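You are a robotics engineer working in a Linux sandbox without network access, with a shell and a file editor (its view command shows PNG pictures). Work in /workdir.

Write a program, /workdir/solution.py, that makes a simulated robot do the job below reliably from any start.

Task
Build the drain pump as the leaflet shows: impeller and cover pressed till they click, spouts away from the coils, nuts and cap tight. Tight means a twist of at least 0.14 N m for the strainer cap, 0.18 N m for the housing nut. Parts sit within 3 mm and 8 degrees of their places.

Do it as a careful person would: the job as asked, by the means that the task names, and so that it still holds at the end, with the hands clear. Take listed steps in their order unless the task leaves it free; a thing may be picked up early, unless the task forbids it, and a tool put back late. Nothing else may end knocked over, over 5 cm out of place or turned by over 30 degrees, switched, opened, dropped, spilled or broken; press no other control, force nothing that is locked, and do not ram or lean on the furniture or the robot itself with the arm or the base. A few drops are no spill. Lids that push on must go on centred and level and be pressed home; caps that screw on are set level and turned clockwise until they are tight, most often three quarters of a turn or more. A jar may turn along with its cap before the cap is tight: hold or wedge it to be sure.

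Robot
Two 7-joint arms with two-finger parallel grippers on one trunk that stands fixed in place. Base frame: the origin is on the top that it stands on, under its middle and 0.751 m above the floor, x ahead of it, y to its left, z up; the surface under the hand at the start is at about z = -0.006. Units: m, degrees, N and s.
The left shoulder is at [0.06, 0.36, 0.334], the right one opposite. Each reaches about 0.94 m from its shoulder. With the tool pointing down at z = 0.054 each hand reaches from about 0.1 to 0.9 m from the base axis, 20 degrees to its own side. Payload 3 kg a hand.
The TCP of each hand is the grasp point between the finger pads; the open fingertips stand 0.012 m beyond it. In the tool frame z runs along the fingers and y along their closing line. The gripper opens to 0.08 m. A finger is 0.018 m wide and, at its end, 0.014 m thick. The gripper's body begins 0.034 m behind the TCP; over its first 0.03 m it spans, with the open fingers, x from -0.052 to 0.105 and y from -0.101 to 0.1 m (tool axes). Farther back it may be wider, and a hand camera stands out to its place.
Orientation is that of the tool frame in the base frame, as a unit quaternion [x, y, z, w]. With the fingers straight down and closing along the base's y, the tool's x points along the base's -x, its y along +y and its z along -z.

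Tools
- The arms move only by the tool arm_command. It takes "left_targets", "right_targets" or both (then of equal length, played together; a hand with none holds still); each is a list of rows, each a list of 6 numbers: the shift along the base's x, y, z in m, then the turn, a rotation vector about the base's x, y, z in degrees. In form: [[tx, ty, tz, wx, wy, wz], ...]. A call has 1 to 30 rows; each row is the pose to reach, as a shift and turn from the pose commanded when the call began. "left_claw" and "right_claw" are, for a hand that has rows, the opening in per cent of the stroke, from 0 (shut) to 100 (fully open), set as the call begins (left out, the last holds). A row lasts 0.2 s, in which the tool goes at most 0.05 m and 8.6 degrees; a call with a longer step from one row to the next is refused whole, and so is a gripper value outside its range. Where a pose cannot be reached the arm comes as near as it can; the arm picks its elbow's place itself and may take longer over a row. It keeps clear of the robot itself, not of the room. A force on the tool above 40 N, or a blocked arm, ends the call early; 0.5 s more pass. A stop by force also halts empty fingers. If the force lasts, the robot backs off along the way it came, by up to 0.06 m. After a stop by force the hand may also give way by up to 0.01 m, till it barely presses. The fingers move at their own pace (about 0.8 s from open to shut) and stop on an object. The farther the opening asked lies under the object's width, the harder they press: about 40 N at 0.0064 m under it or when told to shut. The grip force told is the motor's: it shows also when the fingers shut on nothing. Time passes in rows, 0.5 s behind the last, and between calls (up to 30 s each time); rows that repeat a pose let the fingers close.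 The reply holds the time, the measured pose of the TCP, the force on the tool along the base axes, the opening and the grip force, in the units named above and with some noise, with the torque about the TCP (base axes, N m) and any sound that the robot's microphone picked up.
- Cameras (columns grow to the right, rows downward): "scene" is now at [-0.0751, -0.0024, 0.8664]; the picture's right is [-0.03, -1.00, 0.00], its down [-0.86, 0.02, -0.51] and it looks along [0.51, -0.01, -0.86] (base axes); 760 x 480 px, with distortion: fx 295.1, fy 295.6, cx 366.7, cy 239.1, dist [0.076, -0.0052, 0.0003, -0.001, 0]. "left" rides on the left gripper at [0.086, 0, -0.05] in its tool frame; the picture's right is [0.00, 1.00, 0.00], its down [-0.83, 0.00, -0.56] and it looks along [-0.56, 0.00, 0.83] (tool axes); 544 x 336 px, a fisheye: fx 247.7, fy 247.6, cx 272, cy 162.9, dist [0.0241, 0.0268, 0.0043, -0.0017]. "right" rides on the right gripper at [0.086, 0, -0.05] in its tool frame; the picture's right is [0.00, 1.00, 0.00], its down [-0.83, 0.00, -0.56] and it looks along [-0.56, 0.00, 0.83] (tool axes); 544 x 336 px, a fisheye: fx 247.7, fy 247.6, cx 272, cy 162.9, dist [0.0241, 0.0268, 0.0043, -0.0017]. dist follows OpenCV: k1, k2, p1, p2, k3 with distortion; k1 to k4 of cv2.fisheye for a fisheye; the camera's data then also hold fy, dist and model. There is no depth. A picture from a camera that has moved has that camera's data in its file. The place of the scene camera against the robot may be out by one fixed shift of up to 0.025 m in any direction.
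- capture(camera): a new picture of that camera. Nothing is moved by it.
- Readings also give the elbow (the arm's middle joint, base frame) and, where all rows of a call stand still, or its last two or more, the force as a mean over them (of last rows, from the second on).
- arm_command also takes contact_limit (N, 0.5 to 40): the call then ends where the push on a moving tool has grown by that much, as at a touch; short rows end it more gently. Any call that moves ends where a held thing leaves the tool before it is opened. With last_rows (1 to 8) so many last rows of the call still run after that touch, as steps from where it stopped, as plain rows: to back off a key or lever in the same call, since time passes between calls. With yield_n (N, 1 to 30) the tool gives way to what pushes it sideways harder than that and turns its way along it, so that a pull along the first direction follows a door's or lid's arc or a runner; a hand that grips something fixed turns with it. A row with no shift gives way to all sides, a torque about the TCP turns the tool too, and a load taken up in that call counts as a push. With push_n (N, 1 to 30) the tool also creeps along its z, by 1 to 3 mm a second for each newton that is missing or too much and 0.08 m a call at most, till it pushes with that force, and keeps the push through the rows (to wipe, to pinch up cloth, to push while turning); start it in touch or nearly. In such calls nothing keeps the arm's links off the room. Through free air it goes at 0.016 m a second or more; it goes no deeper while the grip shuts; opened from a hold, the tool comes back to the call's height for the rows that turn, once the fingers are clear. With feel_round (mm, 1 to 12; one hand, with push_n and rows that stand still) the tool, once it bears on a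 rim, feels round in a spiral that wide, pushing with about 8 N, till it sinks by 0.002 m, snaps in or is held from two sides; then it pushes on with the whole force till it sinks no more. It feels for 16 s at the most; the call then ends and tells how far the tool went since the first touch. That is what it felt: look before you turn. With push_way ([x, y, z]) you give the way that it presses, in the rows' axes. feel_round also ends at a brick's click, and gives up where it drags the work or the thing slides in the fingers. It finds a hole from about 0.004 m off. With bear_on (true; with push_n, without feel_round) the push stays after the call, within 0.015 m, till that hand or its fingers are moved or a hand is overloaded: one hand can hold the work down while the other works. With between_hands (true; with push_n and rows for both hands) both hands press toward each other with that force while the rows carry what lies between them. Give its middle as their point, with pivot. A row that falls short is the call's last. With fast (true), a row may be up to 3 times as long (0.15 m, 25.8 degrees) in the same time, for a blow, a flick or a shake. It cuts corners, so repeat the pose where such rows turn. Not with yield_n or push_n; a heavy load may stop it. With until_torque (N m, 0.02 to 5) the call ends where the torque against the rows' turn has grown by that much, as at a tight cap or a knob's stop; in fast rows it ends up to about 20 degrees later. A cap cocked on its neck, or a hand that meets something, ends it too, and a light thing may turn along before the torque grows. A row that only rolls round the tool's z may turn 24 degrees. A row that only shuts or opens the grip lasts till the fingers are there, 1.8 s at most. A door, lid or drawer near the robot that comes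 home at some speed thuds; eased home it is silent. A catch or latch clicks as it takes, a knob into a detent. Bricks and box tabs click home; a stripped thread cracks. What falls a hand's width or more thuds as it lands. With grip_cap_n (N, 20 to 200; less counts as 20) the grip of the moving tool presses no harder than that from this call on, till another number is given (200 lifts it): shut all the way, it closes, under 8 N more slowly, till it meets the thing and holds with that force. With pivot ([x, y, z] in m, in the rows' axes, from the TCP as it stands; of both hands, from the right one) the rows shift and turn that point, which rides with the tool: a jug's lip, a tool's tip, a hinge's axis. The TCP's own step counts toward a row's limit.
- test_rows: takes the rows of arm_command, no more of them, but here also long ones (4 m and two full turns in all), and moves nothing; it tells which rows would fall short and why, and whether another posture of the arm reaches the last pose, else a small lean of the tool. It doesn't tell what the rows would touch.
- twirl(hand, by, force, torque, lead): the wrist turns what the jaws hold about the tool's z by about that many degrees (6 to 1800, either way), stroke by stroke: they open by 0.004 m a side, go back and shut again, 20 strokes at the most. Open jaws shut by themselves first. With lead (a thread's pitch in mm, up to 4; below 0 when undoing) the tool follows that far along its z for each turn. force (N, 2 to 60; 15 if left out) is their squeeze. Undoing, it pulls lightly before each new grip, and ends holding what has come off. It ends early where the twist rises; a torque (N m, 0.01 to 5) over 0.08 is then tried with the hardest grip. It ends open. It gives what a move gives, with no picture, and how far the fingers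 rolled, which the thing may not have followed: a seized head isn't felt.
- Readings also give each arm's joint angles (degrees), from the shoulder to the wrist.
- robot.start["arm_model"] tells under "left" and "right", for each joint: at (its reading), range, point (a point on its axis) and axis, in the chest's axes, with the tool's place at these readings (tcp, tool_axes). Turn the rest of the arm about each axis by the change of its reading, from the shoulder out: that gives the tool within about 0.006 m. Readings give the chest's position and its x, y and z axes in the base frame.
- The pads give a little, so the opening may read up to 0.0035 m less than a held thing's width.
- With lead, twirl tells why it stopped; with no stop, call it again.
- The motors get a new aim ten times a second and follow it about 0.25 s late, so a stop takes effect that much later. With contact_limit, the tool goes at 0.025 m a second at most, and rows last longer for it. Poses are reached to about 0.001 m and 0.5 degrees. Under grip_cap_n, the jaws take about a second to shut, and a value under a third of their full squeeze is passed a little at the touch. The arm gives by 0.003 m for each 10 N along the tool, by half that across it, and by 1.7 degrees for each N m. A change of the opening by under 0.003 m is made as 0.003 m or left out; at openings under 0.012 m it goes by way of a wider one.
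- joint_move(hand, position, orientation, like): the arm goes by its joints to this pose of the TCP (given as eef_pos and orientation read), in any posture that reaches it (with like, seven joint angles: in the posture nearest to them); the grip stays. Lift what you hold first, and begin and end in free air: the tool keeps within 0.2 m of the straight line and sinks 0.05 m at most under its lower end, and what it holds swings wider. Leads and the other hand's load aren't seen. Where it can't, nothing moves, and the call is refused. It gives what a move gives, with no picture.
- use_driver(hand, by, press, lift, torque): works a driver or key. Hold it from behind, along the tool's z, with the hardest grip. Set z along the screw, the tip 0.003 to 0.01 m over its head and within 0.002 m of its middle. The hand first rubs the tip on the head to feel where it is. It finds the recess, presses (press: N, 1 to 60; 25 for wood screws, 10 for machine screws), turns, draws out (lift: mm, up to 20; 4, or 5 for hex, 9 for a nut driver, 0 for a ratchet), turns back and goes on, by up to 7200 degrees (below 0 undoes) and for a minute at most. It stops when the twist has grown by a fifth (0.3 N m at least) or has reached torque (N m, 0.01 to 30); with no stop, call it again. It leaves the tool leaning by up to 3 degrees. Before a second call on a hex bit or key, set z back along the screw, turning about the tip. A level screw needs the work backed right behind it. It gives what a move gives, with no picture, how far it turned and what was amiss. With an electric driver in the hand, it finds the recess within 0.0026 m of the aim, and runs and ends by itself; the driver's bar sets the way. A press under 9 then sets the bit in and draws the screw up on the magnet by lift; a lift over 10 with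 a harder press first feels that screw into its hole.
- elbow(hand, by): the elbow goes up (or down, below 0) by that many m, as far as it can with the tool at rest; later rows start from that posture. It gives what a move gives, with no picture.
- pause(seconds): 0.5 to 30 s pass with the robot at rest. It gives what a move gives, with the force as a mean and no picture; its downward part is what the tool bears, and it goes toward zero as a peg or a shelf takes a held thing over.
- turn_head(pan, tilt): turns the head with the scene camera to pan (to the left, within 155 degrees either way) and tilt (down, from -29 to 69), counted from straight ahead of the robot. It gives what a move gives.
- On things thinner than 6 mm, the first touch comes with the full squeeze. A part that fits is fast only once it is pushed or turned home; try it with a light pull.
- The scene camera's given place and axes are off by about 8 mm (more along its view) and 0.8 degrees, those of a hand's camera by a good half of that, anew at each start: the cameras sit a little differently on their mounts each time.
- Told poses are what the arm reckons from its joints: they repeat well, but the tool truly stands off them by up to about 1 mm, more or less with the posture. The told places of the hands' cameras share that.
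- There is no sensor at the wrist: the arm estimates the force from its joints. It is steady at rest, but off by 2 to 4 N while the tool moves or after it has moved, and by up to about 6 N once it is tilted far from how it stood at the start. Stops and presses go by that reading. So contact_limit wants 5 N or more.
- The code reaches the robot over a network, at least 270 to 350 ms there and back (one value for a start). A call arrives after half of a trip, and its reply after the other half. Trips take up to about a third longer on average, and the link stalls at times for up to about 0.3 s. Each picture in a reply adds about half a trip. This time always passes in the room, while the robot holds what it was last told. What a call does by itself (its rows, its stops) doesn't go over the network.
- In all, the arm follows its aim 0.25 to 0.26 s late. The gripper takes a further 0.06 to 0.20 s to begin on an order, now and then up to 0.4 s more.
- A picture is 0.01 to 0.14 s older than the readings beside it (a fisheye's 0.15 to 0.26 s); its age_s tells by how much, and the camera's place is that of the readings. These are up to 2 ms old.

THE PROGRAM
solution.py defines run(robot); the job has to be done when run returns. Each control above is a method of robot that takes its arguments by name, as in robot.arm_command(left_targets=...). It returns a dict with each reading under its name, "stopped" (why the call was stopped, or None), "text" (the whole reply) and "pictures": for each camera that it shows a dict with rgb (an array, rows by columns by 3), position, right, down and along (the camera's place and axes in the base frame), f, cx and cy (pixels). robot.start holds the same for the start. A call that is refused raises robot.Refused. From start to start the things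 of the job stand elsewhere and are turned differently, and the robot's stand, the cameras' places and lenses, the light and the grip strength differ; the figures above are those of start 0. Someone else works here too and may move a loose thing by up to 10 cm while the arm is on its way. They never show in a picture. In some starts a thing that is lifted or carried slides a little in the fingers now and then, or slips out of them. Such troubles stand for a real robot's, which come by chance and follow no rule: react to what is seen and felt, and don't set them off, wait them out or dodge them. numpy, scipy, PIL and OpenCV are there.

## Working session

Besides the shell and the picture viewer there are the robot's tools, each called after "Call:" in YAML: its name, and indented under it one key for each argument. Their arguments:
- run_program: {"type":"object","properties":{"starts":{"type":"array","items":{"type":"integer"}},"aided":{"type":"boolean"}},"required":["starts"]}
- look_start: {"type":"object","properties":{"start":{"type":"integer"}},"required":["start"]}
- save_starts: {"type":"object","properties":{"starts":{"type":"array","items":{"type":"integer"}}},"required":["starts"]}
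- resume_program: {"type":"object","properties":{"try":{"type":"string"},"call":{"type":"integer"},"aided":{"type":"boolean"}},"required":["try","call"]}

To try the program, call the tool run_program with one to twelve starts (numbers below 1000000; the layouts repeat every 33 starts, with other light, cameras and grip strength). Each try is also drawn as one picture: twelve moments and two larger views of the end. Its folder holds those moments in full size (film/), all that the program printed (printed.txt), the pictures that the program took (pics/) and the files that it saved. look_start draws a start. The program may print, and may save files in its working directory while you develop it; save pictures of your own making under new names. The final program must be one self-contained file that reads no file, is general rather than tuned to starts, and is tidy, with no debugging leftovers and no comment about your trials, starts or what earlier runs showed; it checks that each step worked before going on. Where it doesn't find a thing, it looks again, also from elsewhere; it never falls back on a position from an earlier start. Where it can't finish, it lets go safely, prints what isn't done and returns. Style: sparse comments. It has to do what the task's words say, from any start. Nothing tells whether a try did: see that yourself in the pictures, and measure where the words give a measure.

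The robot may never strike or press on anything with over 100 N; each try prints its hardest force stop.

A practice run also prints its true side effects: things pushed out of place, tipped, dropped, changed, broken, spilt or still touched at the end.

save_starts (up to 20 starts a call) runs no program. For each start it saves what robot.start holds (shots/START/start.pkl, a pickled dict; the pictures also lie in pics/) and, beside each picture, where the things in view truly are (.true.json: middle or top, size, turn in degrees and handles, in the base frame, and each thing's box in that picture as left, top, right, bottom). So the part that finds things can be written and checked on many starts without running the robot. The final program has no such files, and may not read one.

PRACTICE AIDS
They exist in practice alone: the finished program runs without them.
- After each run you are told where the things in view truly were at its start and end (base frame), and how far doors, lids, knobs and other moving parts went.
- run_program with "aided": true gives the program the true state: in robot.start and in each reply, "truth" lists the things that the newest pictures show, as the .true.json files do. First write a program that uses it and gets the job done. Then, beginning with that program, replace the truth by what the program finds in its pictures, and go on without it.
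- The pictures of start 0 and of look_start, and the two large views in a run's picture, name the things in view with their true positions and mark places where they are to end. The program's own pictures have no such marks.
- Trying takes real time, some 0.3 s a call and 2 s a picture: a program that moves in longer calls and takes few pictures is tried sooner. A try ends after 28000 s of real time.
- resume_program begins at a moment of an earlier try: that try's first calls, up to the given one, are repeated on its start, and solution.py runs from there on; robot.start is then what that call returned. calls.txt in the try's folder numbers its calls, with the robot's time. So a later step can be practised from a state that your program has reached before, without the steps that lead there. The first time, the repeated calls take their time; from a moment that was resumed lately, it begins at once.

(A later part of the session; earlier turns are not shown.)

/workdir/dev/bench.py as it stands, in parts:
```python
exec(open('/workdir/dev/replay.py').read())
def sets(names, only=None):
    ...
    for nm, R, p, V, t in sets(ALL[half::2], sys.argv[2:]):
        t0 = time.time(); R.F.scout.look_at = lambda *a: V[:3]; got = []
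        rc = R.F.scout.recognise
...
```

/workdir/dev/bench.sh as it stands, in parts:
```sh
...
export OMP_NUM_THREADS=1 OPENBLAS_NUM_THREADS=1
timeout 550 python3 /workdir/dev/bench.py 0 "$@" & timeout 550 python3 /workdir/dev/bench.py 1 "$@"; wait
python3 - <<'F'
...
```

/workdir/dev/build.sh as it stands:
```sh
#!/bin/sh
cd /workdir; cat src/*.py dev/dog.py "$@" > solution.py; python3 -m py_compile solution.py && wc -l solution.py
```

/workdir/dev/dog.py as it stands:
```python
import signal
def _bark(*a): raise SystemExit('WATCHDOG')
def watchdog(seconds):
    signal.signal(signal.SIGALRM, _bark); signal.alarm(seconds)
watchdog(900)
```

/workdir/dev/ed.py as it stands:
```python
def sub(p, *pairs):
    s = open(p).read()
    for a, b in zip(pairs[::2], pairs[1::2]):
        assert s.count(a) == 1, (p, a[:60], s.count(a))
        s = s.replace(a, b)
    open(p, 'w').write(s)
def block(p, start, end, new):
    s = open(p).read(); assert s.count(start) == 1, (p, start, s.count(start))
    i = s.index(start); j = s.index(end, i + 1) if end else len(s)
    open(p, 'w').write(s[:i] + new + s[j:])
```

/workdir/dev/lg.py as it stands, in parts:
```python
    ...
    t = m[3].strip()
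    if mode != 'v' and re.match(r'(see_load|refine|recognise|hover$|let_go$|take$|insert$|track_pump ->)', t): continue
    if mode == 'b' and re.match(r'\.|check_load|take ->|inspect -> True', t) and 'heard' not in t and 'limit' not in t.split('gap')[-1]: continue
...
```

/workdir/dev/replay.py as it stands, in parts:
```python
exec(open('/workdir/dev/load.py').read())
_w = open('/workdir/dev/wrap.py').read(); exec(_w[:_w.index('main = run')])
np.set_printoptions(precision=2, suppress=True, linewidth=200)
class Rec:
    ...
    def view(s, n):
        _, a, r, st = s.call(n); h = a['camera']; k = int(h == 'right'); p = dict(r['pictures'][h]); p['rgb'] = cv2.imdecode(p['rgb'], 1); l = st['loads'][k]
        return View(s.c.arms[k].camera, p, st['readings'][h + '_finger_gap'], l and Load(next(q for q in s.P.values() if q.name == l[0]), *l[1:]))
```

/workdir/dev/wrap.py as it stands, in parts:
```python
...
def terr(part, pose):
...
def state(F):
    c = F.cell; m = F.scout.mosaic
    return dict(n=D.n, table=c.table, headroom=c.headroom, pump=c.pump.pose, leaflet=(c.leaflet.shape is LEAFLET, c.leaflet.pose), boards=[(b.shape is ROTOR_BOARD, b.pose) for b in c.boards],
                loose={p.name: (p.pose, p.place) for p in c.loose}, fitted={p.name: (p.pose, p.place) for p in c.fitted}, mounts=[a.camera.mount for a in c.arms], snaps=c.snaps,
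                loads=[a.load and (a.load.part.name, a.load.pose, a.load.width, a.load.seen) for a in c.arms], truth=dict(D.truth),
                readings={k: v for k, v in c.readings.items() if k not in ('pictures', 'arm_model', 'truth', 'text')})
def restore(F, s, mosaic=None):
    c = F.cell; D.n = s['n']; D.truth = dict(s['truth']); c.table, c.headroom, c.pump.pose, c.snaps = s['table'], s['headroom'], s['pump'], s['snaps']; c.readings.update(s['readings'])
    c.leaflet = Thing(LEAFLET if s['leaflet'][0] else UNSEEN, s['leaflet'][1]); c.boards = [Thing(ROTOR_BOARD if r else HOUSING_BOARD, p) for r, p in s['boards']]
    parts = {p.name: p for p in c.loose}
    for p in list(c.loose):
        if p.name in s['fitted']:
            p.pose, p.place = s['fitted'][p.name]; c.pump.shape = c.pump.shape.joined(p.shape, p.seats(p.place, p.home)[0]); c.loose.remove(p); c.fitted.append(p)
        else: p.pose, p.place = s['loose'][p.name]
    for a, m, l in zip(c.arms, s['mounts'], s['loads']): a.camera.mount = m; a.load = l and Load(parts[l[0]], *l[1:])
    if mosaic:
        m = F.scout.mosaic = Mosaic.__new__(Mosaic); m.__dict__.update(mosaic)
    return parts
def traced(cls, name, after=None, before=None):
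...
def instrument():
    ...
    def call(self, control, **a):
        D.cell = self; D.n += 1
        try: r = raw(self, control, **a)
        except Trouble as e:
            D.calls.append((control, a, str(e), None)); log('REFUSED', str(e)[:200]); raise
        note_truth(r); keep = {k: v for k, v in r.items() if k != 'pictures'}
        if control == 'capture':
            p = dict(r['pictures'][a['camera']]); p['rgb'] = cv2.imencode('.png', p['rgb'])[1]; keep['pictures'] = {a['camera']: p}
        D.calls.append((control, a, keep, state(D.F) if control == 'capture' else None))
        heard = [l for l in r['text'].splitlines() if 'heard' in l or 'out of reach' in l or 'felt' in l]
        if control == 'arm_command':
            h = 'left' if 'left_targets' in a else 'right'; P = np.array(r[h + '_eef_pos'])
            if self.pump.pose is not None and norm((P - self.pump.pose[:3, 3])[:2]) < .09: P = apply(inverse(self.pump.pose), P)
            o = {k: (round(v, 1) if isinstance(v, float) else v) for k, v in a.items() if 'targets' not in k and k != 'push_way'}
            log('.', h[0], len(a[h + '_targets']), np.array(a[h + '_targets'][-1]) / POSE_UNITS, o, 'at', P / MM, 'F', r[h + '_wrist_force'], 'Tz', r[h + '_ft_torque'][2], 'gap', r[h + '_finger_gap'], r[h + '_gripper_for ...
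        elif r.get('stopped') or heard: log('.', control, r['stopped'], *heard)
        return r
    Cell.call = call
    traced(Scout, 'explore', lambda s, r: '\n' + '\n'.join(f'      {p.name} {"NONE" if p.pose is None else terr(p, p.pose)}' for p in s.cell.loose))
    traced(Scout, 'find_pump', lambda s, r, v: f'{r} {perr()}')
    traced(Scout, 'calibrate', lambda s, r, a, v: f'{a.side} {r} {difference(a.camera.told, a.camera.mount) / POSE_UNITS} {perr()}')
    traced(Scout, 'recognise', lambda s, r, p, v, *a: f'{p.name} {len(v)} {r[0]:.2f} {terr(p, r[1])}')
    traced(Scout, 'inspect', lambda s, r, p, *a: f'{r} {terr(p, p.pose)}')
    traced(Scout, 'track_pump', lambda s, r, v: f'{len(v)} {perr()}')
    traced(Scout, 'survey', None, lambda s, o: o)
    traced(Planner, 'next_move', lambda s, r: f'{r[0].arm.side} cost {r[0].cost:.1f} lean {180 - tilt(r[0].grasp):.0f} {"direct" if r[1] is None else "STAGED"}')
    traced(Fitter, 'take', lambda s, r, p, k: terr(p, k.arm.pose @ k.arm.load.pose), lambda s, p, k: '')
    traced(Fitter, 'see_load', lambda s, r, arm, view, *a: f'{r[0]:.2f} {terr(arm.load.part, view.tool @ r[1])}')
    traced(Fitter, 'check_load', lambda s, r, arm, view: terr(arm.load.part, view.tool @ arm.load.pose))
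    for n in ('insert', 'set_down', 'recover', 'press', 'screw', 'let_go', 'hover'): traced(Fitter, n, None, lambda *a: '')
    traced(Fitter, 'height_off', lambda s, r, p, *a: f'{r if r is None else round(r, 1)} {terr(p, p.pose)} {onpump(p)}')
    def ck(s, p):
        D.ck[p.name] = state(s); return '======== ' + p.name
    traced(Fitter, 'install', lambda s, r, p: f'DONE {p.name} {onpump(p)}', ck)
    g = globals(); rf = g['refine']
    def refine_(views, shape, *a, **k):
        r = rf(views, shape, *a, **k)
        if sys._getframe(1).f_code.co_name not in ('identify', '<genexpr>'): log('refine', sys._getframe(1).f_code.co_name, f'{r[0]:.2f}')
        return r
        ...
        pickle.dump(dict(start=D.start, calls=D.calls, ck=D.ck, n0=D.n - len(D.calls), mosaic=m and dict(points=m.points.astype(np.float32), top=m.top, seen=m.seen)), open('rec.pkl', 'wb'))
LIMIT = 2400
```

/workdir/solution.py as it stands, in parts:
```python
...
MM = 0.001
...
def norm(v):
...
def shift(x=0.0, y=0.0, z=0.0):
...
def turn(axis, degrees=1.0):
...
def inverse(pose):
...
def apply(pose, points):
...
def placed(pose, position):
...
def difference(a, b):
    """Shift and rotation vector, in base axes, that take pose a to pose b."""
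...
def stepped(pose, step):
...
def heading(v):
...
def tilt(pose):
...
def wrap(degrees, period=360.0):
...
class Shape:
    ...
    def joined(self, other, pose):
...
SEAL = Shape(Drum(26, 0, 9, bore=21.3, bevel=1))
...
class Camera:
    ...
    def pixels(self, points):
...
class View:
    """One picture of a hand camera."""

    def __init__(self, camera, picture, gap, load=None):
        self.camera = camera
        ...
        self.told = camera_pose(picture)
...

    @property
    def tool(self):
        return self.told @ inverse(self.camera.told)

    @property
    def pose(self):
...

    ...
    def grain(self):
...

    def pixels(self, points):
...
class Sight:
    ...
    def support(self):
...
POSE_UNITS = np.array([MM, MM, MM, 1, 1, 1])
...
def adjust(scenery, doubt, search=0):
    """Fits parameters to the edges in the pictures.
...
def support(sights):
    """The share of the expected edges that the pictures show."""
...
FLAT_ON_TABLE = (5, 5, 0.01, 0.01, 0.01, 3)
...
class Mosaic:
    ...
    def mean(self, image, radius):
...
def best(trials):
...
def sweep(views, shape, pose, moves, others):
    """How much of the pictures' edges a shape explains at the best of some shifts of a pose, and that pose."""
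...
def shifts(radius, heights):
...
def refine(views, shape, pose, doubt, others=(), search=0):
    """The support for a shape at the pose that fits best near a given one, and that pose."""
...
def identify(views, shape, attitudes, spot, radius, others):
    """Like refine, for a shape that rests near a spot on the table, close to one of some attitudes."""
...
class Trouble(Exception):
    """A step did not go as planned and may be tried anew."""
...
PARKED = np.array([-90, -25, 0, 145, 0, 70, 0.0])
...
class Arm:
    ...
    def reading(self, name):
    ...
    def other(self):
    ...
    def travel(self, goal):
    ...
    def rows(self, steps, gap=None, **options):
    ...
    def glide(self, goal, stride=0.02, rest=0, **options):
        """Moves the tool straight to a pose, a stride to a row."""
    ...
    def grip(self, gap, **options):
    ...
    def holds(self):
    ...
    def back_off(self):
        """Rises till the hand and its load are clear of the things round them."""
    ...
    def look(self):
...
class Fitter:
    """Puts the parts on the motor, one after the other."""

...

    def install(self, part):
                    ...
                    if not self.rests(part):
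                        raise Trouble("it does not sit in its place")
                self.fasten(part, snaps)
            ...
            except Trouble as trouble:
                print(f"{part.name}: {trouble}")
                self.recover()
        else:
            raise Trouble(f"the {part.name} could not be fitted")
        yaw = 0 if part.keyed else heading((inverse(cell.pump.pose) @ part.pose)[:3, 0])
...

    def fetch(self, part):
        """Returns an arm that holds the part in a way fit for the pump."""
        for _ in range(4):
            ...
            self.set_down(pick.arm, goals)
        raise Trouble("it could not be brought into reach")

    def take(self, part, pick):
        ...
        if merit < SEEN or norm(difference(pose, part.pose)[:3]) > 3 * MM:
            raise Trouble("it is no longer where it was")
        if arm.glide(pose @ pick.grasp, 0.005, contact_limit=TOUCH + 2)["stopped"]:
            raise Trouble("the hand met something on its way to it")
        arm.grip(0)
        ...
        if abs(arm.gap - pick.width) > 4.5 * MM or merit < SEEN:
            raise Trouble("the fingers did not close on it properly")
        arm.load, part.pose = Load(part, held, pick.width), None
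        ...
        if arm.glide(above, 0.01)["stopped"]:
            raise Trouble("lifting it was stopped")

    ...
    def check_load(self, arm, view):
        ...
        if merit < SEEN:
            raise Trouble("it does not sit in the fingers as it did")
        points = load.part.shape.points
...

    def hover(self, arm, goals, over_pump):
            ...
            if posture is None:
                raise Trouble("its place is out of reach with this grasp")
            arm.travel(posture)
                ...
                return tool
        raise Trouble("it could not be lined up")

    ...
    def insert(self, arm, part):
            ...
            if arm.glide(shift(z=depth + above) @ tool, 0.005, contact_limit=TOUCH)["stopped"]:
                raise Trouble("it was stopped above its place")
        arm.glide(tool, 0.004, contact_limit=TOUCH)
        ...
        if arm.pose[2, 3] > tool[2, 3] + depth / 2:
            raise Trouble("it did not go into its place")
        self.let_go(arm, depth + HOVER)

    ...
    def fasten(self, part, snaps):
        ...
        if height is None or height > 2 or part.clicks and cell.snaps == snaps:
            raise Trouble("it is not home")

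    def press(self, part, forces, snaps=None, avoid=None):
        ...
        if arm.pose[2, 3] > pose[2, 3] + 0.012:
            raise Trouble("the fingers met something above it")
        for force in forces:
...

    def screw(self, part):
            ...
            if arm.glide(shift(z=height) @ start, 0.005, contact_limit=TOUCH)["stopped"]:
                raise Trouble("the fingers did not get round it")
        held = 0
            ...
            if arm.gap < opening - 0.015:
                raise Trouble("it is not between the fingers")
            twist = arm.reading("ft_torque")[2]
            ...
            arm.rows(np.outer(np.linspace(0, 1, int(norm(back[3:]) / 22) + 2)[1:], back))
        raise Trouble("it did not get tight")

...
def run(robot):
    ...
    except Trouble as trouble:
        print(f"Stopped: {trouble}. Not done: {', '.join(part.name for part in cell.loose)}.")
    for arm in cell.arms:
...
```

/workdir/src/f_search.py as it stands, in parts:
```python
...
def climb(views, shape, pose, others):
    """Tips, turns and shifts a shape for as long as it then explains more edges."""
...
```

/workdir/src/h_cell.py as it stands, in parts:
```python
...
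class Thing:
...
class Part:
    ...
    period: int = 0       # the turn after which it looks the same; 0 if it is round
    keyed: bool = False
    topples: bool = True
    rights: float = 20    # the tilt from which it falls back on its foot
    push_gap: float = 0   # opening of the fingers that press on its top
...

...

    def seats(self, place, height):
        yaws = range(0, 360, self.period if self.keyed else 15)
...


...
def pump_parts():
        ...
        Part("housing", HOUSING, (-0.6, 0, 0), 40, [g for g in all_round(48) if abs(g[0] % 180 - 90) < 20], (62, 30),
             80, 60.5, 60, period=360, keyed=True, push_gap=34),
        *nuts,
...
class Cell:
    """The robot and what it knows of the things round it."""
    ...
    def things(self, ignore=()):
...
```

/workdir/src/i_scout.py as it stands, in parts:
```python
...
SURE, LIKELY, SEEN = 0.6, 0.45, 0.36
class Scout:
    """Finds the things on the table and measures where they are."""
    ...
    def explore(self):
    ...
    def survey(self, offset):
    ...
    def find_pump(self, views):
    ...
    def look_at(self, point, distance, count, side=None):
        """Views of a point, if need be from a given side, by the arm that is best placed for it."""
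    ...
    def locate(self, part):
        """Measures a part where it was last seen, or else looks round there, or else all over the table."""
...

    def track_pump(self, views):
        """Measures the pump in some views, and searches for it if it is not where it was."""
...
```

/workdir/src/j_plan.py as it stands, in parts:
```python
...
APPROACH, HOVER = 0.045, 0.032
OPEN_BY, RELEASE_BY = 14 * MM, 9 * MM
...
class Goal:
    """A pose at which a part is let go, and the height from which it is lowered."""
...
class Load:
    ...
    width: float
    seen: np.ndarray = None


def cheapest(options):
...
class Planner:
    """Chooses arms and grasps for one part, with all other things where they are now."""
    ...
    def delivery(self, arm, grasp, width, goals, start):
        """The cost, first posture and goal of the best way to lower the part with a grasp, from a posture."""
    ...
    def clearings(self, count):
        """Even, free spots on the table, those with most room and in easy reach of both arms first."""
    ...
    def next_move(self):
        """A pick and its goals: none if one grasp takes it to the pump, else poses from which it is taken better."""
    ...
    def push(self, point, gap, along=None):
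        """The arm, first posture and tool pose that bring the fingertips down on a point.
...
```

```bash
cd /workdir; cp src/k_fit.py dev/k_fit_old.txt; cat > src/k_fit.py <<'F'
# ---------------------------------------------------------------- assembling

TOUCH = 6
STOP_TWIST = 0.3
IN_HAND, LOOSE_IN_HAND = (2, 0.5, 2, 0.7, 3, 0.7), (3, 1.5, 3, 2, 4, 3)


class Fitter:
    """Puts the parts on the motor, one after the other."""

    def __init__(self, robot):
        self.cell = Cell(robot)
        self.scout = Scout(self.cell)

    def install(self, part):
        cell, snaps = self.cell, self.cell.snaps
        for _ in range(10):
            try:
                if self.height(part) is None or self.review(part) is None:
                    self.insert(self.fetch(part), part)
                    if self.review(part) is None:
                        raise Trouble("it does not sit in its place")
                self.fasten(part, snaps)
                break
            except Trouble as trouble:
                print(f"{part.name}: {trouble}")
                self.recover()
        else:
            raise Trouble(f"the {part.name} could not be fitted")
        yaw = 0 if part.keyed else heading((inverse(cell.pump.pose) @ part.pose)[:3, 0])
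        cell.pump.shape = cell.pump.shape.joined(part.shape, part.seat @ turn(Z, yaw))
        cell.loose.remove(part)
        cell.fitted.append(part)

    def fetch(self, part):
        """Returns an arm that holds the part in a way fit for the pump."""
        for _ in range(5):
            self.scout.locate(part)
            pick, goals = Planner(self.scout, part).next_move()
            self.take(part, pick)
            if goals is None:
                return pick.arm
            self.set_down(pick.arm, goals)
        raise Trouble("it could not be brought into reach")

    def take(self, part, pick):
        arm, others = pick.arm, self.cell.things([part])
        arm.grip(pick.width + OPEN_BY)
        arm.travel(pick.posture)
        above = arm.aim
        merit, pose = refine([arm.look()], part.shape, part.pose, (2, 2, 0.01, 0.01, 0.01, 0.01), others, 4)
        if merit < SEEN or norm(difference(pose, part.pose)[:3]) > 3 * MM:
            raise Trouble("it is no longer where it was")
        if arm.glide(pose @ pick.grasp, 0.005, contact_limit=TOUCH + 2)["stopped"]:
            raise Trouble("the hand met something on its way to it")
        arm.grip(0)
        held = inverse(pick.grasp)
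        held[[0, 2], 3] = (inverse(arm.pose) @ pose)[[0, 2], 3]
        view = arm.look()
        merit = refine([view], part.shape, view.tool @ held, (1, 1, 1, 1, 1, 1), others, 3)[0]
        if abs(arm.gap - pick.width) > 4.5 * MM or merit < SEEN:
            raise Trouble("the fingers did not close on it properly")
        arm.load, part.pose = Load(part, held, pick.width, held, pose), None
        arm.load.seen = self.see_load(arm, view, held, 3)[1]
        if arm.glide(above, 0.01)["stopped"]:
            raise Trouble("lifting it was stopped")

    def see_load(self, arm, view, held, search):
        part, others = arm.load.part, self.cell.things()
        step, sights = adjust(lambda x: [(view, part.shape, view.tool @ stepped(held, x * POSE_UNITS), others)],
                              LOOSE_IN_HAND if part.by_eye else IN_HAND, search)
        return support(sights), stepped(held, step * POSE_UNITS)

    def check_load(self, arm):
        """Follows a part that has slid in the fingers; returns the view."""
        load, shape, view = arm.load, arm.load.part.shape, arm.look()
        slid = inverse(view.tool) @ climb([view], shape, view.tool @ load.seen, self.cell.things())
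        starts = [(load.seen, 0), (slid, 0)] + [(turn(Y, lean) @ load.seen, 14) for lean in (0, -8, 8)]
        fits = [self.see_load(arm, view, *start) for start in starts]
        merit, seen = best([(fits[0][0] + 0.03, fits[0][1])] + fits[1:])
        if merit < SEEN or not arm.holds():
            raise Trouble("it does not sit in the fingers as it did")
        before, now = (view.pixels(apply(view.tool @ pose, shape.points)) for pose in (load.seen, seen))
        if load.part.by_eye:
            load.pose = load.seen = seen
        elif norm(now - before).mean() > 1:
            load.pose, load.seen = seen @ inverse(load.seen) @ load.pose, seen
        return view

    def hover(self, arm, goals, ground):
        """Brings the load above the best of some goals on a thing; returns that goal's pose on the thing."""
        load, first = arm.load, ground.pose
        for _ in range(4):
            before = ground.pose
            moved = [dataclasses.replace(goal, pose=before @ inverse(first) @ goal.pose) for goal in goals]
            _, posture, goal = Planner(self.scout, load.part).delivery(arm, inverse(load.pose), load.width, moved,
                                                                       arm.posture)
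            if posture is None:
                raise Trouble("its place is out of reach with this grasp")
            arm.travel(posture)
            view, place = self.check_load(arm), inverse(before) @ goal.pose
            if ground is self.cell.pump:
                self.scout.track_pump([view])
            error = difference(arm.pose, shift(z=goal.rise) @ ground.pose @ place @ inverse(load.pose))
            if norm(error[:3]) < 6 * MM and norm(error[3:]) < 5:
                return place
        raise Trouble("it could not be lined up")

    def let_go(self, arm, rise):
        part = arm.load.part
        part.pose, opening, arm.load = arm.pose @ arm.load.pose, arm.load.width + RELEASE_BY, None
        arm.grip(opening)
        arm.glide(shift(z=rise) @ arm.aim, 0.01)

    def set_down(self, arm, goals):
        place = self.hover(arm, goals, Thing(None, np.eye(4)))
        tool = place @ inverse(arm.load.pose)
        if not arm.glide(shift(z=5 * MM) @ tool, 0.005, contact_limit=TOUCH)["stopped"]:
            arm.glide(shift(z=-MM) @ tool, 0.002, contact_limit=TOUCH)
        self.let_go(arm, APPROACH)

    def insert(self, arm, part):
        """Lowers the part into its place; where it catches, lifts it, looks and tries a little to one side."""
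        pump, depth = self.cell.pump, (part.entry - part.release) * MM
        seat = self.hover(arm, Planner(self.scout, part).seats(), pump)
        part.place = min(part.places, key=lambda place: norm(seat[:2, 3] / MM - place))
        for attempt, aside in enumerate(np.array([0, 0, 0.7, 1, 1.2, 1.5, 1.8]) * MM):
            for above in (0.012, 0.004):
                tool = shift(z=depth + above) @ pump.pose @ seat @ inverse(arm.load.pose)
                if arm.glide(tool, 0.005, contact_limit=TOUCH + 2)["stopped"]:
                    raise Trouble("it was stopped above its place")
            if attempt or part.by_eye:
                self.scout.follow_pump([self.check_load(arm)])
            tool = shift(*aside * turn(Z, 137 * attempt)[:3, 0]) @ pump.pose @ seat @ inverse(arm.load.pose)
            short = self.sink(arm, tool, depth)
            if short < (4 * MM if attempt < 3 else depth / 2):
                return self.let_go(arm, depth + HOVER)
        raise Trouble("it did not go into its place")

    def sink(self, arm, tool, depth):
        """Lowers the load to a tool pose, feeling for the way where it is stopped; returns how far it stays above."""
        for height, stride in ((depth + 2.5 * MM, 2 * MM), (max(depth - 5 * MM, 0), 1.5 * MM), (0, 3 * MM)):
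            if arm.glide(shift(z=height) @ tool, stride, contact_limit=TOUCH)["stopped"] or not height:
                break
        for feeling in (True, True, False):
            short = arm.pose[2, 3] - tool[2, 3]
            if not arm.holds():
                raise Trouble("it slipped out of the fingers")
            if not feeling or short < 2.5 * MM or arm.load.part.by_eye and short > depth - 6 * MM:
                return short
            arm.rows(np.zeros((2, 6)), push_n=TOUCH, push_way=[0, 0, -1], feel_round=2)
            arm.glide(shift(z=min(tool[2, 3] - arm.pose[2, 3], 0)) @ arm.pose, 3 * MM, contact_limit=TOUCH)

    def height(self, part):
        """How many mm the part is above its home, or None if it has not gone into its place."""
        if part.pose is None:
            return None
        pose = inverse(self.cell.pump.pose @ part.seat) @ part.pose
        off = (apply(pose, part.shape.middle) - part.shape.middle) / MM
        askew = max(tilt(pose), abs(wrap(heading(pose[:3, 0]), part.period)) if part.keyed else 0)
        slack = 2 if part.shape is SEAL else 1
        return off[2] if norm(off[:2]) < 4 * slack and askew < 12 * slack and part.home + off[2] < part.release + 5 \
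            else None

    def review(self, part, arm=None):
        """Measures the pump and the part on it, and returns the part's height."""
        cell = self.cell
        part.pose = cell.pump.pose @ part.seat if self.height(part) is None else part.pose
        views = (arm.look_round if arm else self.scout.look_at)(apply(part.pose, part.shape.high * Z), 0.17, 2)
        self.scout.track_pump(views)
        home, others = cell.pump.pose @ part.seat, cell.things([part])
        attitudes = [home @ turn(Z, spin) for spin in range(0, 1 if part.keyed else part.period or 1, 10)]
        pose = best(sweep(views, part.shape, attitude, shifts(2 * MM, np.arange(-2, 12) * MM), others)
                    for attitude in attitudes)[1]
        merit, pose = refine(views, part.shape, pose, (2, 2, 2, 3, 3, 3), others)
        if merit < SURE:
            astray = identify(views, part.shape, attitudes, apply(home, part.shape.middle * (1, 1, 0)),
                              shifts(0.014, np.arange(0, part.entry - part.home + 3, 2) * MM), others)
            merit, pose = best([(merit, pose), (astray[0] - 0.05, astray[1])])
        part.pose = pose if merit > SEEN else home
        return self.height(part) if merit > SEEN else None

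    def fasten(self, part, snaps):
        """Presses, screws or nudges the part home, and checks that it is."""
        cell, height = self.cell, self.height(part)
        if part.twist:
            self.screw(part)
        elif part.clicks:
            self.press(part, (14, 22, 28), snaps)
        elif height < 1.3 and tilt(part.pose) < 3:
            return
        elif part.shape is SEAL:
            self.nudge(part)
        else:
            self.press(part, (8,), snaps)
        height = self.review(part)
        if height is None or height > 1.8 or tilt(part.pose) > 3.5 + 40 / part.radius * (part.shape is not SEAL):
            raise Trouble("it is not home")
        if part.clicks and cell.snaps == snaps:
            raise Trouble("it has not clicked")

    def press(self, part, forces, snaps):
        """Presses on the part's top, harder and harder till it clicks."""
        top = apply(part.pose, part.shape.high * Z)
        arm, posture, pose = Planner(self.scout, part).push(top, part.push_gap * MM)
        arm.grip(part.push_gap * MM)
        arm.travel(posture)
        above = arm.aim
        if arm.glide(shift(z=4 * MM) @ pose, 0.005, contact_limit=TOUCH)["stopped"]:
            raise Trouble("the fingers met something above it")
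        for force in forces:
            arm.glide(shift(z=-0.018) @ pose, 0.8 * MM, contact_limit=force)
            arm.glide(shift(z=2 * MM) @ pose, 0.005)
            if self.cell.snaps != snaps:
                break
        arm.glide(above, 0.01)

    def nudge(self, part):
        """Shoves a ring that rides on its boss to and fro between the open fingers, so that it drops."""
        play, seat = 8 * MM, (self.cell.pump.pose @ part.seat)[:3, 3]
        point = np.r_[seat[:2], max(apply(part.pose, part.shape.points)[:, 2].min(), seat[2]) + 2.5 * MM]
        low_side, gap = part.pose[:3, 2] + (part.pose[:3, 3] - seat) / 0.03, 2 * (part.radius * MM + play)
        arm, posture, pose = Planner(self.scout, part).push(point, gap, low_side)
        arm.grip(gap)
        arm.travel(posture)
        above, way = arm.aim, -np.sign(pose[:3, 1] @ low_side)
        if not arm.glide(pose, 0.004, contact_limit=TOUCH)["stopped"]:
            for side in (way, -way, 0):
                arm.glide(pose @ shift(y=side * (play + 0.7 * MM)), 0.002, contact_limit=TOUCH - 1)
        arm.glide(above, 0.01)

    def screw(self, part):
        """Turns the part clockwise, stroke by stroke, till it has withstood the twist three times running."""
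        cell, opening = self.cell, part.grips[0][1] * MM + RELEASE_BY
        point = np.r_[part.place, part.home + 27] * MM
        arm = Planner(self.scout, part).stroke(apply(cell.pump.pose, point), opening)[0]
        if arm.parked:
            self.review(part, arm)
        arm, posture, stroke = Planner(self.scout, part).stroke(apply(cell.pump.pose, point), opening)
        arm.grip(opening)
        arm.travel(posture)
        above = arm.aim
        start = placed(above, apply(cell.pump.pose, point))
        for height in (0.008, 0):
            if arm.glide(shift(z=height) @ start, 0.005, contact_limit=TOUCH)["stopped"]:
                raise Trouble("the fingers did not get round it")
        held = 0
        for _ in range(int(360 * (10 / part.pitch + 1) / stroke) + 8):
            turning, pace = (15, 2.5) if held else (stroke, 150 / part.radius)
            step = np.array([0, 0, -part.pitch * MM * turning / 360, 0, 0, -turning])
            reply = arm.rows(np.outer(np.linspace(0, 1, int(turning / pace) + 2), step), 0, until_torque=STOP_TWIST)
            if arm.gap < opening - 0.015:
                raise Trouble("it is not between the fingers")
            twist, back = arm.reading("ft_torque")[2], difference(arm.aim, start)
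            rolls = np.linspace(0, back[5], int(abs(back[5]) / 20) + 2)
            arm.rows([np.zeros(6)] + [np.r_[back[:5], roll] for roll in rolls], opening)
            twist -= arm.reading("ft_torque")[2]
            held = held + 1 if "torque" in (reply["stopped"] or "") or twist > part.twist + 0.04 else 0
            if held == 3:
                arm.glide(above, 0.01)
                return
        raise Trouble("it did not get tight")

    def recover(self):
        """Frees the hands after a step went wrong: what they still hold is set down."""
        for arm in self.cell.arms:
            with contextlib.suppress(Trouble):
                if arm.load and not arm.holds():
                    part, pose = arm.load.part, arm.pose @ arm.load.pose
                    part.pose, arm.load = placed(pose, np.r_[pose[:2, 3], self.cell.table]), None
                if not arm.load and arm.reading("gripper_force") > 5:
                    arm.grip(arm.gap + RELEASE_BY)
                arm.back_off()
                if arm.load:
                    self.unload(arm)

    def unload(self, arm):
        load, planner = arm.load, Planner(self.scout, arm.load.part)
        spots = planner.clearings(5)
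        for goals in (*map(planner.standing, spots), [Goal(load.origin)], *map(planner.lying, spots)):
            if planner.delivery(arm, inverse(load.pose), load.width, goals, arm.posture)[1] is not None:
                return self.set_down(arm, goals)


def run(robot):
    fitter = Fitter(robot)
    cell = fitter.cell
    try:
        fitter.scout.explore()
        for part in list(cell.loose):
            fitter.install(part)
    except Trouble as trouble:
        print(f"Stopped: {trouble}. Not done: {', '.join(part.name for part in cell.loose)}.")
    for arm in cell.arms:
        with contextlib.suppress(Trouble):
            arm.travel(PARKED)
F
python3 - <<'F'
import sys; sys.path.insert(0,'/workdir/dev')
from ed import *
sub('/workdir/src/h_cell.py',
 "    keyed: bool = False\n", "    keyed: bool = False\n    by_eye: bool = False  # whether the camera tells its pose in the fingers better than the grasp does\n",
 "80, 60.5, 60, period=360, keyed=True, push_gap=34)", "80, 60.5, 60, period=360, keyed=True, by_eye=True, push_gap=34)",
 "    def seats(self, place, height):", "    @property\n    def seat(self):\n        return shift(*np.r_[self.place, self.home] * MM)\n\n    def seats(self, place, height):")
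sub('/workdir/src/j_plan.py', "    seen: np.ndarray = None\n", "    seen: np.ndarray\n    origin: np.ndarray\n")
block('/workdir/src/i_scout.py', "    def track_pump", None, '''    def follow_pump(self, views):
        pump = self.cell.pump
        merit, pose = refine(views, pump.shape, pump.pose, FLAT_ON_TABLE, self.cell.things([pump]), 8)
        if merit > SEEN:
            pump.pose = pose
        return merit > SEEN

    def track_pump(self, views):
        """Measures the pump in some views, and searches for it if it is not where it was."""
        cell, pump = self.cell, self.cell.pump
        for _ in range(3):
            if views and self.follow_pump(views):
                return
            if self.find_pump(self.look_at(pump.pose[:3, 3], 0.38, 3)) or self.find_pump(self.survey(0)):
                pump.pose[2, 3] = cell.table
            views = self.look_at(apply(pump.pose, pump.shape.middle), 0.24, 2)
        raise Trouble("the pump was not found")


''')
sub('/workdir/dev/wrap.py',
 "a.load.width, a.load.seen) for a", "a.load.width, a.load.seen, a.load.origin) for a",
 "Load(parts[l[0]], *l[1:])", "Load(parts[l[0]], *(l[1:] + (None,))[:4])",
 "lambda s, r, arm, view: terr(arm.load.part, view.tool @ arm.load.pose))", "lambda s, r, arm: terr(arm.load.part, r.tool @ arm.load.pose))",
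 "'screw', 'let_go', 'hover')", "'screw', 'let_go', 'hover', 'nudge')",
 "traced(Fitter, 'height_off',", "traced(Fitter, 'sink', lambda s, r, *a: f'{r / MM:.1f}')\n    traced(Fitter, 'review',",
 "traced(Scout, 'track_pump',", "traced(Scout, 'follow_pump',",
 "LIMIT = 2400", "LIMIT = 7000")
sub('/workdir/dev/replay.py', "*l[1:]))", "*(l[1:] + (None,))[:4]))")
sub('/workdir/dev/lg.py', "track_pump ->", "follow_pump ->")
sub('/workdir/dev/bench.py', "lambda *a: V[:3]", "lambda *a, **k: V[:3]")
F
dev/build.sh dev/wrap.py; python3 -m pyflakes solution.py 2>&1 | head; dev/bench.sh rotor nut seal housing
```

```text
2065 solution.py
python3.13: No module named pyflakes
rotor 12 merit 0.57-0.73 rms [0.2 0.3 0.5] zbias 0.1 tilt 0.6 raw 0.7 yaw 0.0 0s
seal 11 merit 0.72-0.78 rms [0.3 0.3 0.5] zbias -0.2 tilt 0.3 raw 0.5 yaw 0.0 0s
   BAD 029_35 0.27 true tilt 0 [ -7.5 -50.1  -0.9] 4.2 0.0
housing 12 merit 0.64-0.70 rms [0.9 0.5 0.5] zbias 0.2 tilt 0.0 raw 0.2 yaw 0.3 5s
nut 22 merit 0.53-0.69 rms [0.5 0.4 0.7] zbias -0.0 tilt 0.5 raw 1.2 yaw 0.0 0s
   BAD 029_47 0.33 true tilt 0 [0.3 0.1 3.5] 2.5 0.0
   BAD 029_60 0.63 true tilt 90 [ 0.6  1.5 -0.7] -6.2 0.0
```

```bash
cd /workdir; python3 - <<'F'
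import sys; sys.path.insert(0,'/workdir/dev')
from ed import *
block('/workdir/src/k_fit.py', "    def height(self, part):", "    def review", '''    def height(self, part):
        """How many mm the part's rim stands above its home, or None if the part has not gone into its place."""
        if part.pose is None:
            return None
        pose = inverse(self.cell.pump.pose @ part.seat) @ part.pose
        off = (apply(pose, part.shape.middle) - part.shape.middle) / MM
        askew = max(tilt(pose), abs(wrap(heading(pose[:3, 0]), part.period)) if part.keyed else 0)
        if max(norm(off[:2]) / 4, askew / 12) > (2 if part.shape is SEAL else 1):
            return None
        return off[2] + part.radius * np.radians(tilt(pose)) if part.home + off[2] < part.release + 5 else None

''')
sub('/workdir/src/k_fit.py', "elif height < 1.3 and tilt(part.pose) < 3:", "elif height < 2:",
 "height > 1.8 or tilt(part.pose) > 3.5 + 40 / part.radius * (part.shape is not SEAL):", "height > 2.6:")
F
dev/build.sh dev/wrap.py
```

```text
2065 solution.py
```

Call:
run_program:
  starts: [66,67,68,69,70,73,75,85]
  aided: true

```text
start 66: the program ran to its end; ended at 1342 s after 648 calls; force stops 1, the hardest at 40 N; side effects: none; picture: runs/030_start66/film.png
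truly, at the start (base frame, m): pump motor middle [0.321, -0.039, 0.036], turned 139.0 degrees; magnet rotor middle [0.473, 0.107, 0.029], turned -44.0 degrees; brass bearing middle [0.466, 0.203, 0.002], turned -80.0 degrees; red pump seal middle [0.294, 0.247, 0.008], turned 161.0 degrees; pump housing middle [0.479, -0.358, 0.042], turned 176.0 degrees; blue strainer middle [0.365, 0.334, 0.021], turned -137.0 degrees; white impeller middle [0.292, 0.336, 0.005], turned -48.0 degrees; strainer cap middle [0.248, -0.237, 0.018], turned -149.0 degrees; housing nut middle [0.326, -0.343, 0.015], turned 44.0 degrees; housing nut middle [0.335, -0.392, 0.015], turned 117.0 degrees; yellow terminal cover middle [0.218, 0.261, 0.013], turned 63.0 degrees; pump leaflet middle [0.625, -0.057, 0.128], turned -86.0 degrees; housing board middle [0.351, -0.297, 0.0], turned -88.0 degrees; rotor board middle [0.32, 0.215, 0.006], turned -87.0 degrees
truly, at the end (base frame, m): pump motor middle [0.32, -0.038, 0.036], turned 138.0 degrees; pump housing middle [0.3, -0.06, 0.095], turned 138.0 degrees; blue strainer middle [0.312, -0.046, 0.122], turned 167.0 degrees; strainer cap middle [0.248, -0.237, 0.018], turned -149.0 degrees; housing nut middle [0.358, -0.089, 0.073], turned 3.0 degrees; housing nut middle [0.266, -0.006, 0.073], turned -26.0 degrees; yellow terminal cover middle [0.218, 0.261, 0.013], turned 63.0 degrees
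strainer: it is not home
strainer: it is not home
strainer: it is not home
strainer: it is not home
strainer: it is not home
strainer: it is not home
strainer: it is not home
strainer: it is not home
strainer: it is not home
strainer: it is not home
Stopped: the strainer could not be fitted. Not done: strainer, strainer cap, terminal cover.

start 67: the program ran to its end; ended at 1787 s after 877 calls; force stops 0; side effects: none; picture: runs/030_start67/film.png
truly, at the start (base frame, m): pump motor middle [0.268, -0.201, 0.032], turned -154.0 degrees; magnet rotor middle [0.156, 0.067, 0.025], turned 64.0 degrees; brass bearing middle [0.419, 0.077, 0.004], turned 120.0 degrees; red pump seal middle [0.277, 0.134, 0.004], turned -135.0 degrees; pump housing middle [0.46, -0.407, 0.039], turned -108.0 degrees; blue strainer middle [0.331, 0.021, 0.025], turned -8.0 degrees; white impeller middle [0.348, 0.176, 0.001], turned 100.0 degrees; strainer cap middle [0.4, -0.565, 0.014], turned 151.0 degrees; housing nut middle [0.22, -0.58, 0.003], turned -7.0 degrees; housing nut middle [0.307, -0.418, 0.011], turned 96.0 degrees; yellow terminal cover middle [0.203, 0.115, 0.009], turned 87.0 degrees; pump leaflet middle [0.617, -0.124, 0.124], turned -84.0 degrees; housing board middle [0.389, -0.472, -0.004], turned -102.0 degrees
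truly, at the end (base frame, m): pump motor middle [0.266, -0.2, 0.032], turned -158.0 degrees; pump housing middle [0.278, -0.227, 0.091], turned -157.0 degrees; strainer cap middle [0.271, -0.211, 0.132], turned -170.0 degrees; housing nut middle [0.329, -0.188, 0.069], turned 42.0 degrees; housing nut middle [0.214, -0.235, 0.071], turned -28.0 degrees; yellow terminal cover middle [0.248, -0.155, 0.045], turned -158.0 degrees
bearing: it is no longer where it was
second housing nut: its place is out of reach with this grasp
strainer: it does not sit in its place
strainer: it is not home
strainer: it does not sit in its place
strainer: it does not sit in its place

start 68: the program ran to its end; ended at 1071 s after 531 calls; force stops 0; side effects: none; picture: runs/030_start68/film.png
truly, at the start (base frame, m): pump motor middle [0.275, 0.024, 0.031], turned 9.0 degrees; magnet rotor middle [0.479, 0.327, 0.001], turned -90.0 degrees; brass bearing middle [0.449, 0.131, -0.003], turned -126.0 degrees; red pump seal middle [0.279, 0.356, 0.0], turned -69.0 degrees; pump housing middle [0.439, -0.368, 0.038], turned -173.0 degrees; blue strainer middle [0.36, 0.277, 0.024], turned 154.0 degrees; white impeller middle [0.294, 0.155, 0.008], turned -103.0 degrees; strainer cap middle [0.314, -0.181, 0.013], turned 120.0 degrees; housing nut middle [0.249, -0.251, 0.01], turned 9.0 degrees; housing nut middle [0.184, -0.364, 0.002], turned -105.0 degrees; yellow terminal cover middle [0.343, 0.356, 0.0], turned -149.0 degrees; pump leaflet middle [0.625, 0.01, 0.123], turned -87.0 degrees; rotor board middle [0.315, 0.241, 0.001], turned -89.0 degrees; housing board middle [0.349, -0.29, -0.005], turned -106.0 degrees
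truly, at the end (base frame, m): pump motor middle [0.274, 0.025, 0.031], turned 9.0 degrees; pump housing middle [0.269, 0.054, 0.09], turned 9.0 degrees; blue strainer middle [0.36, 0.277, 0.024], turned 154.0 degrees; white impeller middle [0.272, 0.038, 0.074], turned -171.0 degrees; strainer cap middle [0.314, -0.181, 0.013], turned 120.0 degrees; housing nut middle [0.333, 0.048, 0.068], turned -23.0 degrees; housing nut middle [0.184, -0.364, 0.002], turned -105.0 degrees; yellow terminal cover middle [0.343, 0.356, 0.0], turned -149.0 degrees
second housing nut: the way is out of reach
second housing nut: the way is out of reach
second housing nut: the way is out of reach
second housing nut: the way is out of reach
second housing nut: the way is out of reach
second housing nut: the way is out of reach
second housing nut: the way is out of reach
second housing nut: the way is out of reach
second housing nut: the way is out of reach
second housing nut: the way is out of reach
Stopped: the second housing nut could not be fitted. Not done: second housing nut, strainer, strainer cap, terminal cover.

start 69: the program ran to its end; ended at 1534 s after 737 calls; force stops 0; side effects: none; picture: runs/030_start69/film.png
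truly, at the start (base frame, m): pump motor middle [0.367, -0.224, 0.037], turned -124.0 degrees; magnet rotor middle [0.156, 0.036, 0.03], turned -68.0 degrees; brass bearing middle [0.4, 0.081, 0.011], turned -15.0 degrees; red pump seal middle [0.281, 0.019, 0.009], turned -93.0 degrees; pump housing middle [0.344, -0.553, 0.044], turned 87.0 degrees; blue strainer middle [0.231, 0.173, 0.022], turned -36.0 degrees; white impeller middle [0.406, -0.068, 0.006], turned -176.0 degrees; strainer cap middle [0.224, -0.378, 0.019], turned 99.0 degrees; housing nut middle [0.165, -0.516, 0.008], turned 121.0 degrees; housing nut middle [0.185, -0.46, 0.008], turned -9.0 degrees; yellow terminal cover middle [0.227, 0.103, 0.014], turned -163.0 degrees; pump leaflet middle [0.604, -0.144, 0.129], turned -85.0 degrees; rotor board middle [0.294, 0.049, 0.007], turned -86.0 degrees
truly, at the end (base frame, m): pump motor middle [0.366, -0.223, 0.037], turned -124.0 degrees; pump housing middle [0.39, -0.24, 0.096], turned -124.0 degrees; blue strainer middle [0.376, -0.23, 0.123], turned -87.0 degrees; strainer cap middle [0.224, -0.378, 0.019], turned 99.0 degrees; housing nut middle [0.411, -0.179, 0.074], turned -170.0 degrees; housing nut middle [0.341, -0.282, 0.074], turned -18.0 degrees; yellow terminal cover middle [0.227, 0.103, 0.014], turned -163.0 degrees
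seal: it is not home
seal: it is not home
strainer: it is not home
strainer: it is not home
strainer: it is not home
strainer: it is not home
strainer: it is not home
strainer: it is not home
strainer: it is not home
strainer: it is not home
strainer: it is not home
strainer: it is not home
Stopped: the strainer could not be fitted. Not done: strainer, strainer cap, terminal cover.

start 70: the program ran to its end; ended at 1294 s after 661 calls; force stops 0; side effects: none; picture: runs/030_start70/film.png
truly, at the start (base frame, m): pump motor middle [0.273, 0.098, 0.035], turned -26.0 degrees; magnet rotor middle [0.447, 0.415, 0.036], turned 158.0 degrees; brass bearing middle [0.464, 0.264, 0.005], turned 104.0 degrees; red pump seal middle [0.326, 0.395, 0.008], turned 141.0 degrees; pump housing middle [0.402, -0.201, 0.042], turned -172.0 degrees; blue strainer middle [0.214, 0.402, 0.025], turned 19.0 degrees; white impeller middle [0.31, 0.282, 0.012], turned -84.0 degrees; strainer cap middle [0.252, -0.063, 0.018], turned 19.0 degrees; housing nut middle [0.228, -0.183, 0.014], turned 120.0 degrees; housing nut middle [0.169, -0.23, 0.006], turned -88.0 degrees; yellow terminal cover middle [0.388, 0.473, 0.004], turned 164.0 degrees; pump leaflet middle [0.631, 0.08, 0.128], turned -94.0 degrees; housing board middle [0.323, -0.141, -0.001], turned -109.0 degrees; rotor board middle [0.344, 0.364, 0.005], turned -100.0 degrees
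truly, at the end (base frame, m): pump motor middle [0.272, 0.099, 0.035], turned -24.0 degrees; pump housing middle [0.283, 0.126, 0.094], turned -24.0 degrees; blue strainer middle [0.214, 0.402, 0.025], turned 19.0 degrees; white impeller middle [0.277, 0.111, 0.078], turned -100.0 degrees; strainer cap middle [0.252, -0.063, 0.018], turned 19.0 degrees; housing nut middle [0.221, 0.136, 0.072], turned -158.0 degrees; housing nut middle [0.334, 0.085, 0.072], turned -35.0 degrees; yellow terminal cover middle [0.388, 0.473, 0.004], turned 164.0 degrees
second housing nut: the arm did not arrive: stopped (right hand): the held thing left the tool; the commanded pose is now the measured one
strainer: the way is out of reach
strainer: the way is out of reach
strainer: the way is out of reach
strainer: the way is out of reach
strainer: the way is out of reach
strainer: the way is out of reach
strainer: the way is out of reach
strainer: the way is out of reach
strainer: the fingers did not close on it properly
strainer: the fingers did not close on it properly
Stopped: the strainer could not be fitted. Not done: strainer, strainer cap, terminal cover.

start 73: the program ran to its end; ended at 979 s after 492 calls; force stops 0; side effects: none; picture: runs/030_start73/film.png
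truly, at the start (base frame, m): pump motor middle [0.274, 0.05, 0.032], turned 13.0 degrees; brass bearing middle [0.349, 0.225, 0.006], turned 31.0 degrees; red pump seal middle [0.349, 0.356, 0.004], turned 26.0 degrees; pump housing middle [0.412, -0.261, 0.039], turned 142.0 degrees; blue strainer middle [0.355, 0.28, 0.025], turned -88.0 degrees; white impeller middle [0.457, 0.198, 0.001], turned -48.0 degrees; strainer cap middle [0.272, -0.109, 0.014], turned 121.0 degrees; housing nut middle [0.261, -0.283, 0.011], turned -29.0 degrees; housing nut middle [0.197, -0.306, 0.003], turned -106.0 degrees; yellow terminal cover middle [0.283, 0.302, 0.009], turned -104.0 degrees; pump leaflet middle [0.615, 0.144, 0.124], turned -84.0 degrees; housing board middle [0.336, -0.198, -0.004], turned -88.0 degrees; rotor board middle [0.316, 0.311, 0.002], turned -88.0 degrees
truly, at the end (base frame, m): pump motor middle [0.274, 0.051, 0.032], turned 13.0 degrees; pump housing middle [0.266, 0.08, 0.091], turned 14.0 degrees; blue strainer middle [0.355, 0.28, 0.025], turned -88.0 degrees; white impeller middle [0.271, 0.063, 0.075], turned 12.0 degrees; strainer cap middle [0.272, -0.109, 0.014], turned 121.0 degrees; housing nut middle [0.331, 0.078, 0.069], turned -20.0 degrees; housing nut middle [0.197, -0.306, 0.003], turned -106.0 degrees; yellow terminal cover middle [0.283, 0.302, 0.009], turned -104.0 degrees
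second housing nut: the way is out of reach
second housing nut: the way is out of reach
second housing nut: the way is out of reach
second housing nut: the way is out of reach
second housing nut: the way is out of reach
second housing nut: the way is out of reach
second housing nut: the way is out of reach
second housing nut: the way is out of reach
second housing nut: the way is out of reach
second housing nut: the way is out of reach
Stopped: the second housing nut could not be fitted. Not done: second housing nut, strainer, strainer cap, terminal cover.

start 75: the program ran to its end; ended at 1110 s after 572 calls; force stops 0; side effects: none; picture: runs/030_start75/film.png
truly, at the start (base frame, m): pump motor middle [0.252, 0.212, 0.037], turned 103.0 degrees; magnet rotor middle [0.383, 0.398, 0.038], turned -19.0 degrees; brass bearing middle [0.315, 0.434, 0.011], turned -45.0 degrees; red pump seal middle [0.311, 0.571, 0.009], turned 68.0 degrees; pump housing middle [0.435, -0.096, 0.044], turned -110.0 degrees; blue strainer middle [0.456, 0.516, 0.026], turned -114.0 degrees; white impeller middle [0.172, 0.535, 0.006], turned 30.0 degrees; strainer cap middle [0.418, 0.103, 0.011], turned -113.0 degrees; housing nut middle [0.153, 0.058, 0.009], turned -173.0 degrees; housing nut middle [0.285, -0.116, 0.016], turned 124.0 degrees; yellow terminal cover middle [0.267, 0.472, 0.014], turned 110.0 degrees; pump leaflet middle [0.585, 0.224, 0.129], turned -89.0 degrees; rotor board middle [0.32, 0.495, 0.007], turned -96.0 degrees; housing board middle [0.304, -0.042, 0.001], turned -73.0 degrees
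truly, at the end (base frame, m): pump motor middle [0.251, 0.21, 0.037], turned 105.0 degrees; pump housing middle [0.222, 0.202, 0.096], turned 104.0 degrees; blue strainer middle [0.456, 0.516, 0.026], turned -114.0 degrees; strainer cap middle [0.418, 0.103, 0.011], turned -113.0 degrees; housing nut middle [0.153, 0.058, 0.009], turned -173.0 degrees; housing nut middle [0.223, 0.267, 0.078], turned 150.0 degrees; yellow terminal cover middle [0.267, 0.472, 0.014], turned 110.0 degrees; housing board middle [0.304, -0.042, 0.001], turned -73.0 degrees; pump leaflet middle [0.585, 0.224, 0.129], turned -89.0 degrees; rotor board middle [0.32, 0.495, 0.007], turned -96.0 degrees
bearing: it is not home
first housing nut: it is not home
first housing nut: it is not home
first housing nut: it is not home
first housing nut: it is not home
^^^^^^^^^^^^^^^^^^^^^^^^^^^^^^^^^^^^^^^^^^^
  File "solution.py", line 609, in adjust
    errors = misfit(x)
  File "solution.py", line 607, in misfit
    return np.concatenate([sight.misfit(item[2]) for sight, item in zip(sights, scenery(values))])
           ~~~~~~~~~~~~~~^^^^^^^^^^^^^^^^^^^^^^^^^^^^^^^^^^^^^^^^^^^^^^^^^^^^^^^^^^^^^^^^^^^^^^^^^
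ValueError: need at least one array to concatenate

start 85: the program ran to its end; ended at 1843 s after 899 calls; force stops 0; side effects: none; picture: runs/030_start85/film.png
truly, at the start (base frame, m): pump motor middle [0.264, 0.224, 0.037], turned 154.0 degrees; magnet rotor middle [0.343, 0.491, 0.038], turned 138.0 degrees; brass bearing middle [0.318, 0.419, 0.011], turned -173.0 degrees; red pump seal middle [0.282, 0.498, 0.01], turned -173.0 degrees; pump housing middle [0.42, -0.118, 0.044], turned -110.0 degrees; blue strainer middle [0.457, 0.4, 0.015], turned 94.0 degrees; white impeller middle [0.413, 0.56, 0.01], turned 171.0 degrees; strainer cap middle [0.227, 0.019, 0.02], turned -50.0 degrees; housing nut middle [0.157, -0.141, 0.01], turned 101.0 degrees; housing nut middle [0.236, -0.112, 0.016], turned -45.0 degrees; yellow terminal cover middle [0.197, 0.555, 0.014], turned 86.0 degrees; pump leaflet middle [0.594, 0.199, 0.13], turned -89.0 degrees; rotor board middle [0.282, 0.481, 0.007], turned -86.0 degrees; housing board middle [0.288, -0.052, 0.001], turned -83.0 degrees
truly, at the end (base frame, m): pump motor middle [0.265, 0.223, 0.037], turned 153.0 degrees; pump housing middle [0.252, 0.196, 0.096], turned 153.0 degrees; blue strainer middle [0.26, 0.212, 0.123], turned -132.0 degrees; strainer cap middle [0.227, 0.019, 0.02], turned -50.0 degrees; housing nut middle [0.315, 0.184, 0.074], turned -10.0 degrees; housing nut middle [0.204, 0.239, 0.074], turned 40.0 degrees; yellow terminal cover middle [0.197, 0.555, 0.014], turned 86.0 degrees
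bearing: the way is out of reach
impeller: the fingers did not close on it properly
seal: it is not home
seal: it is not home
second housing nut: its place is out of reach with this grasp
strainer: it is not home
strainer: it is not home
strainer: it is not home
strainer: it is not home
strainer: it is not home
strainer: it is not home
strainer: it is not home
strainer: it is not home
strainer: it is not home
strainer: it is not home
Stopped: the strainer could not be fitted. Not done: strainer, strainer cap, terminal cover.
```

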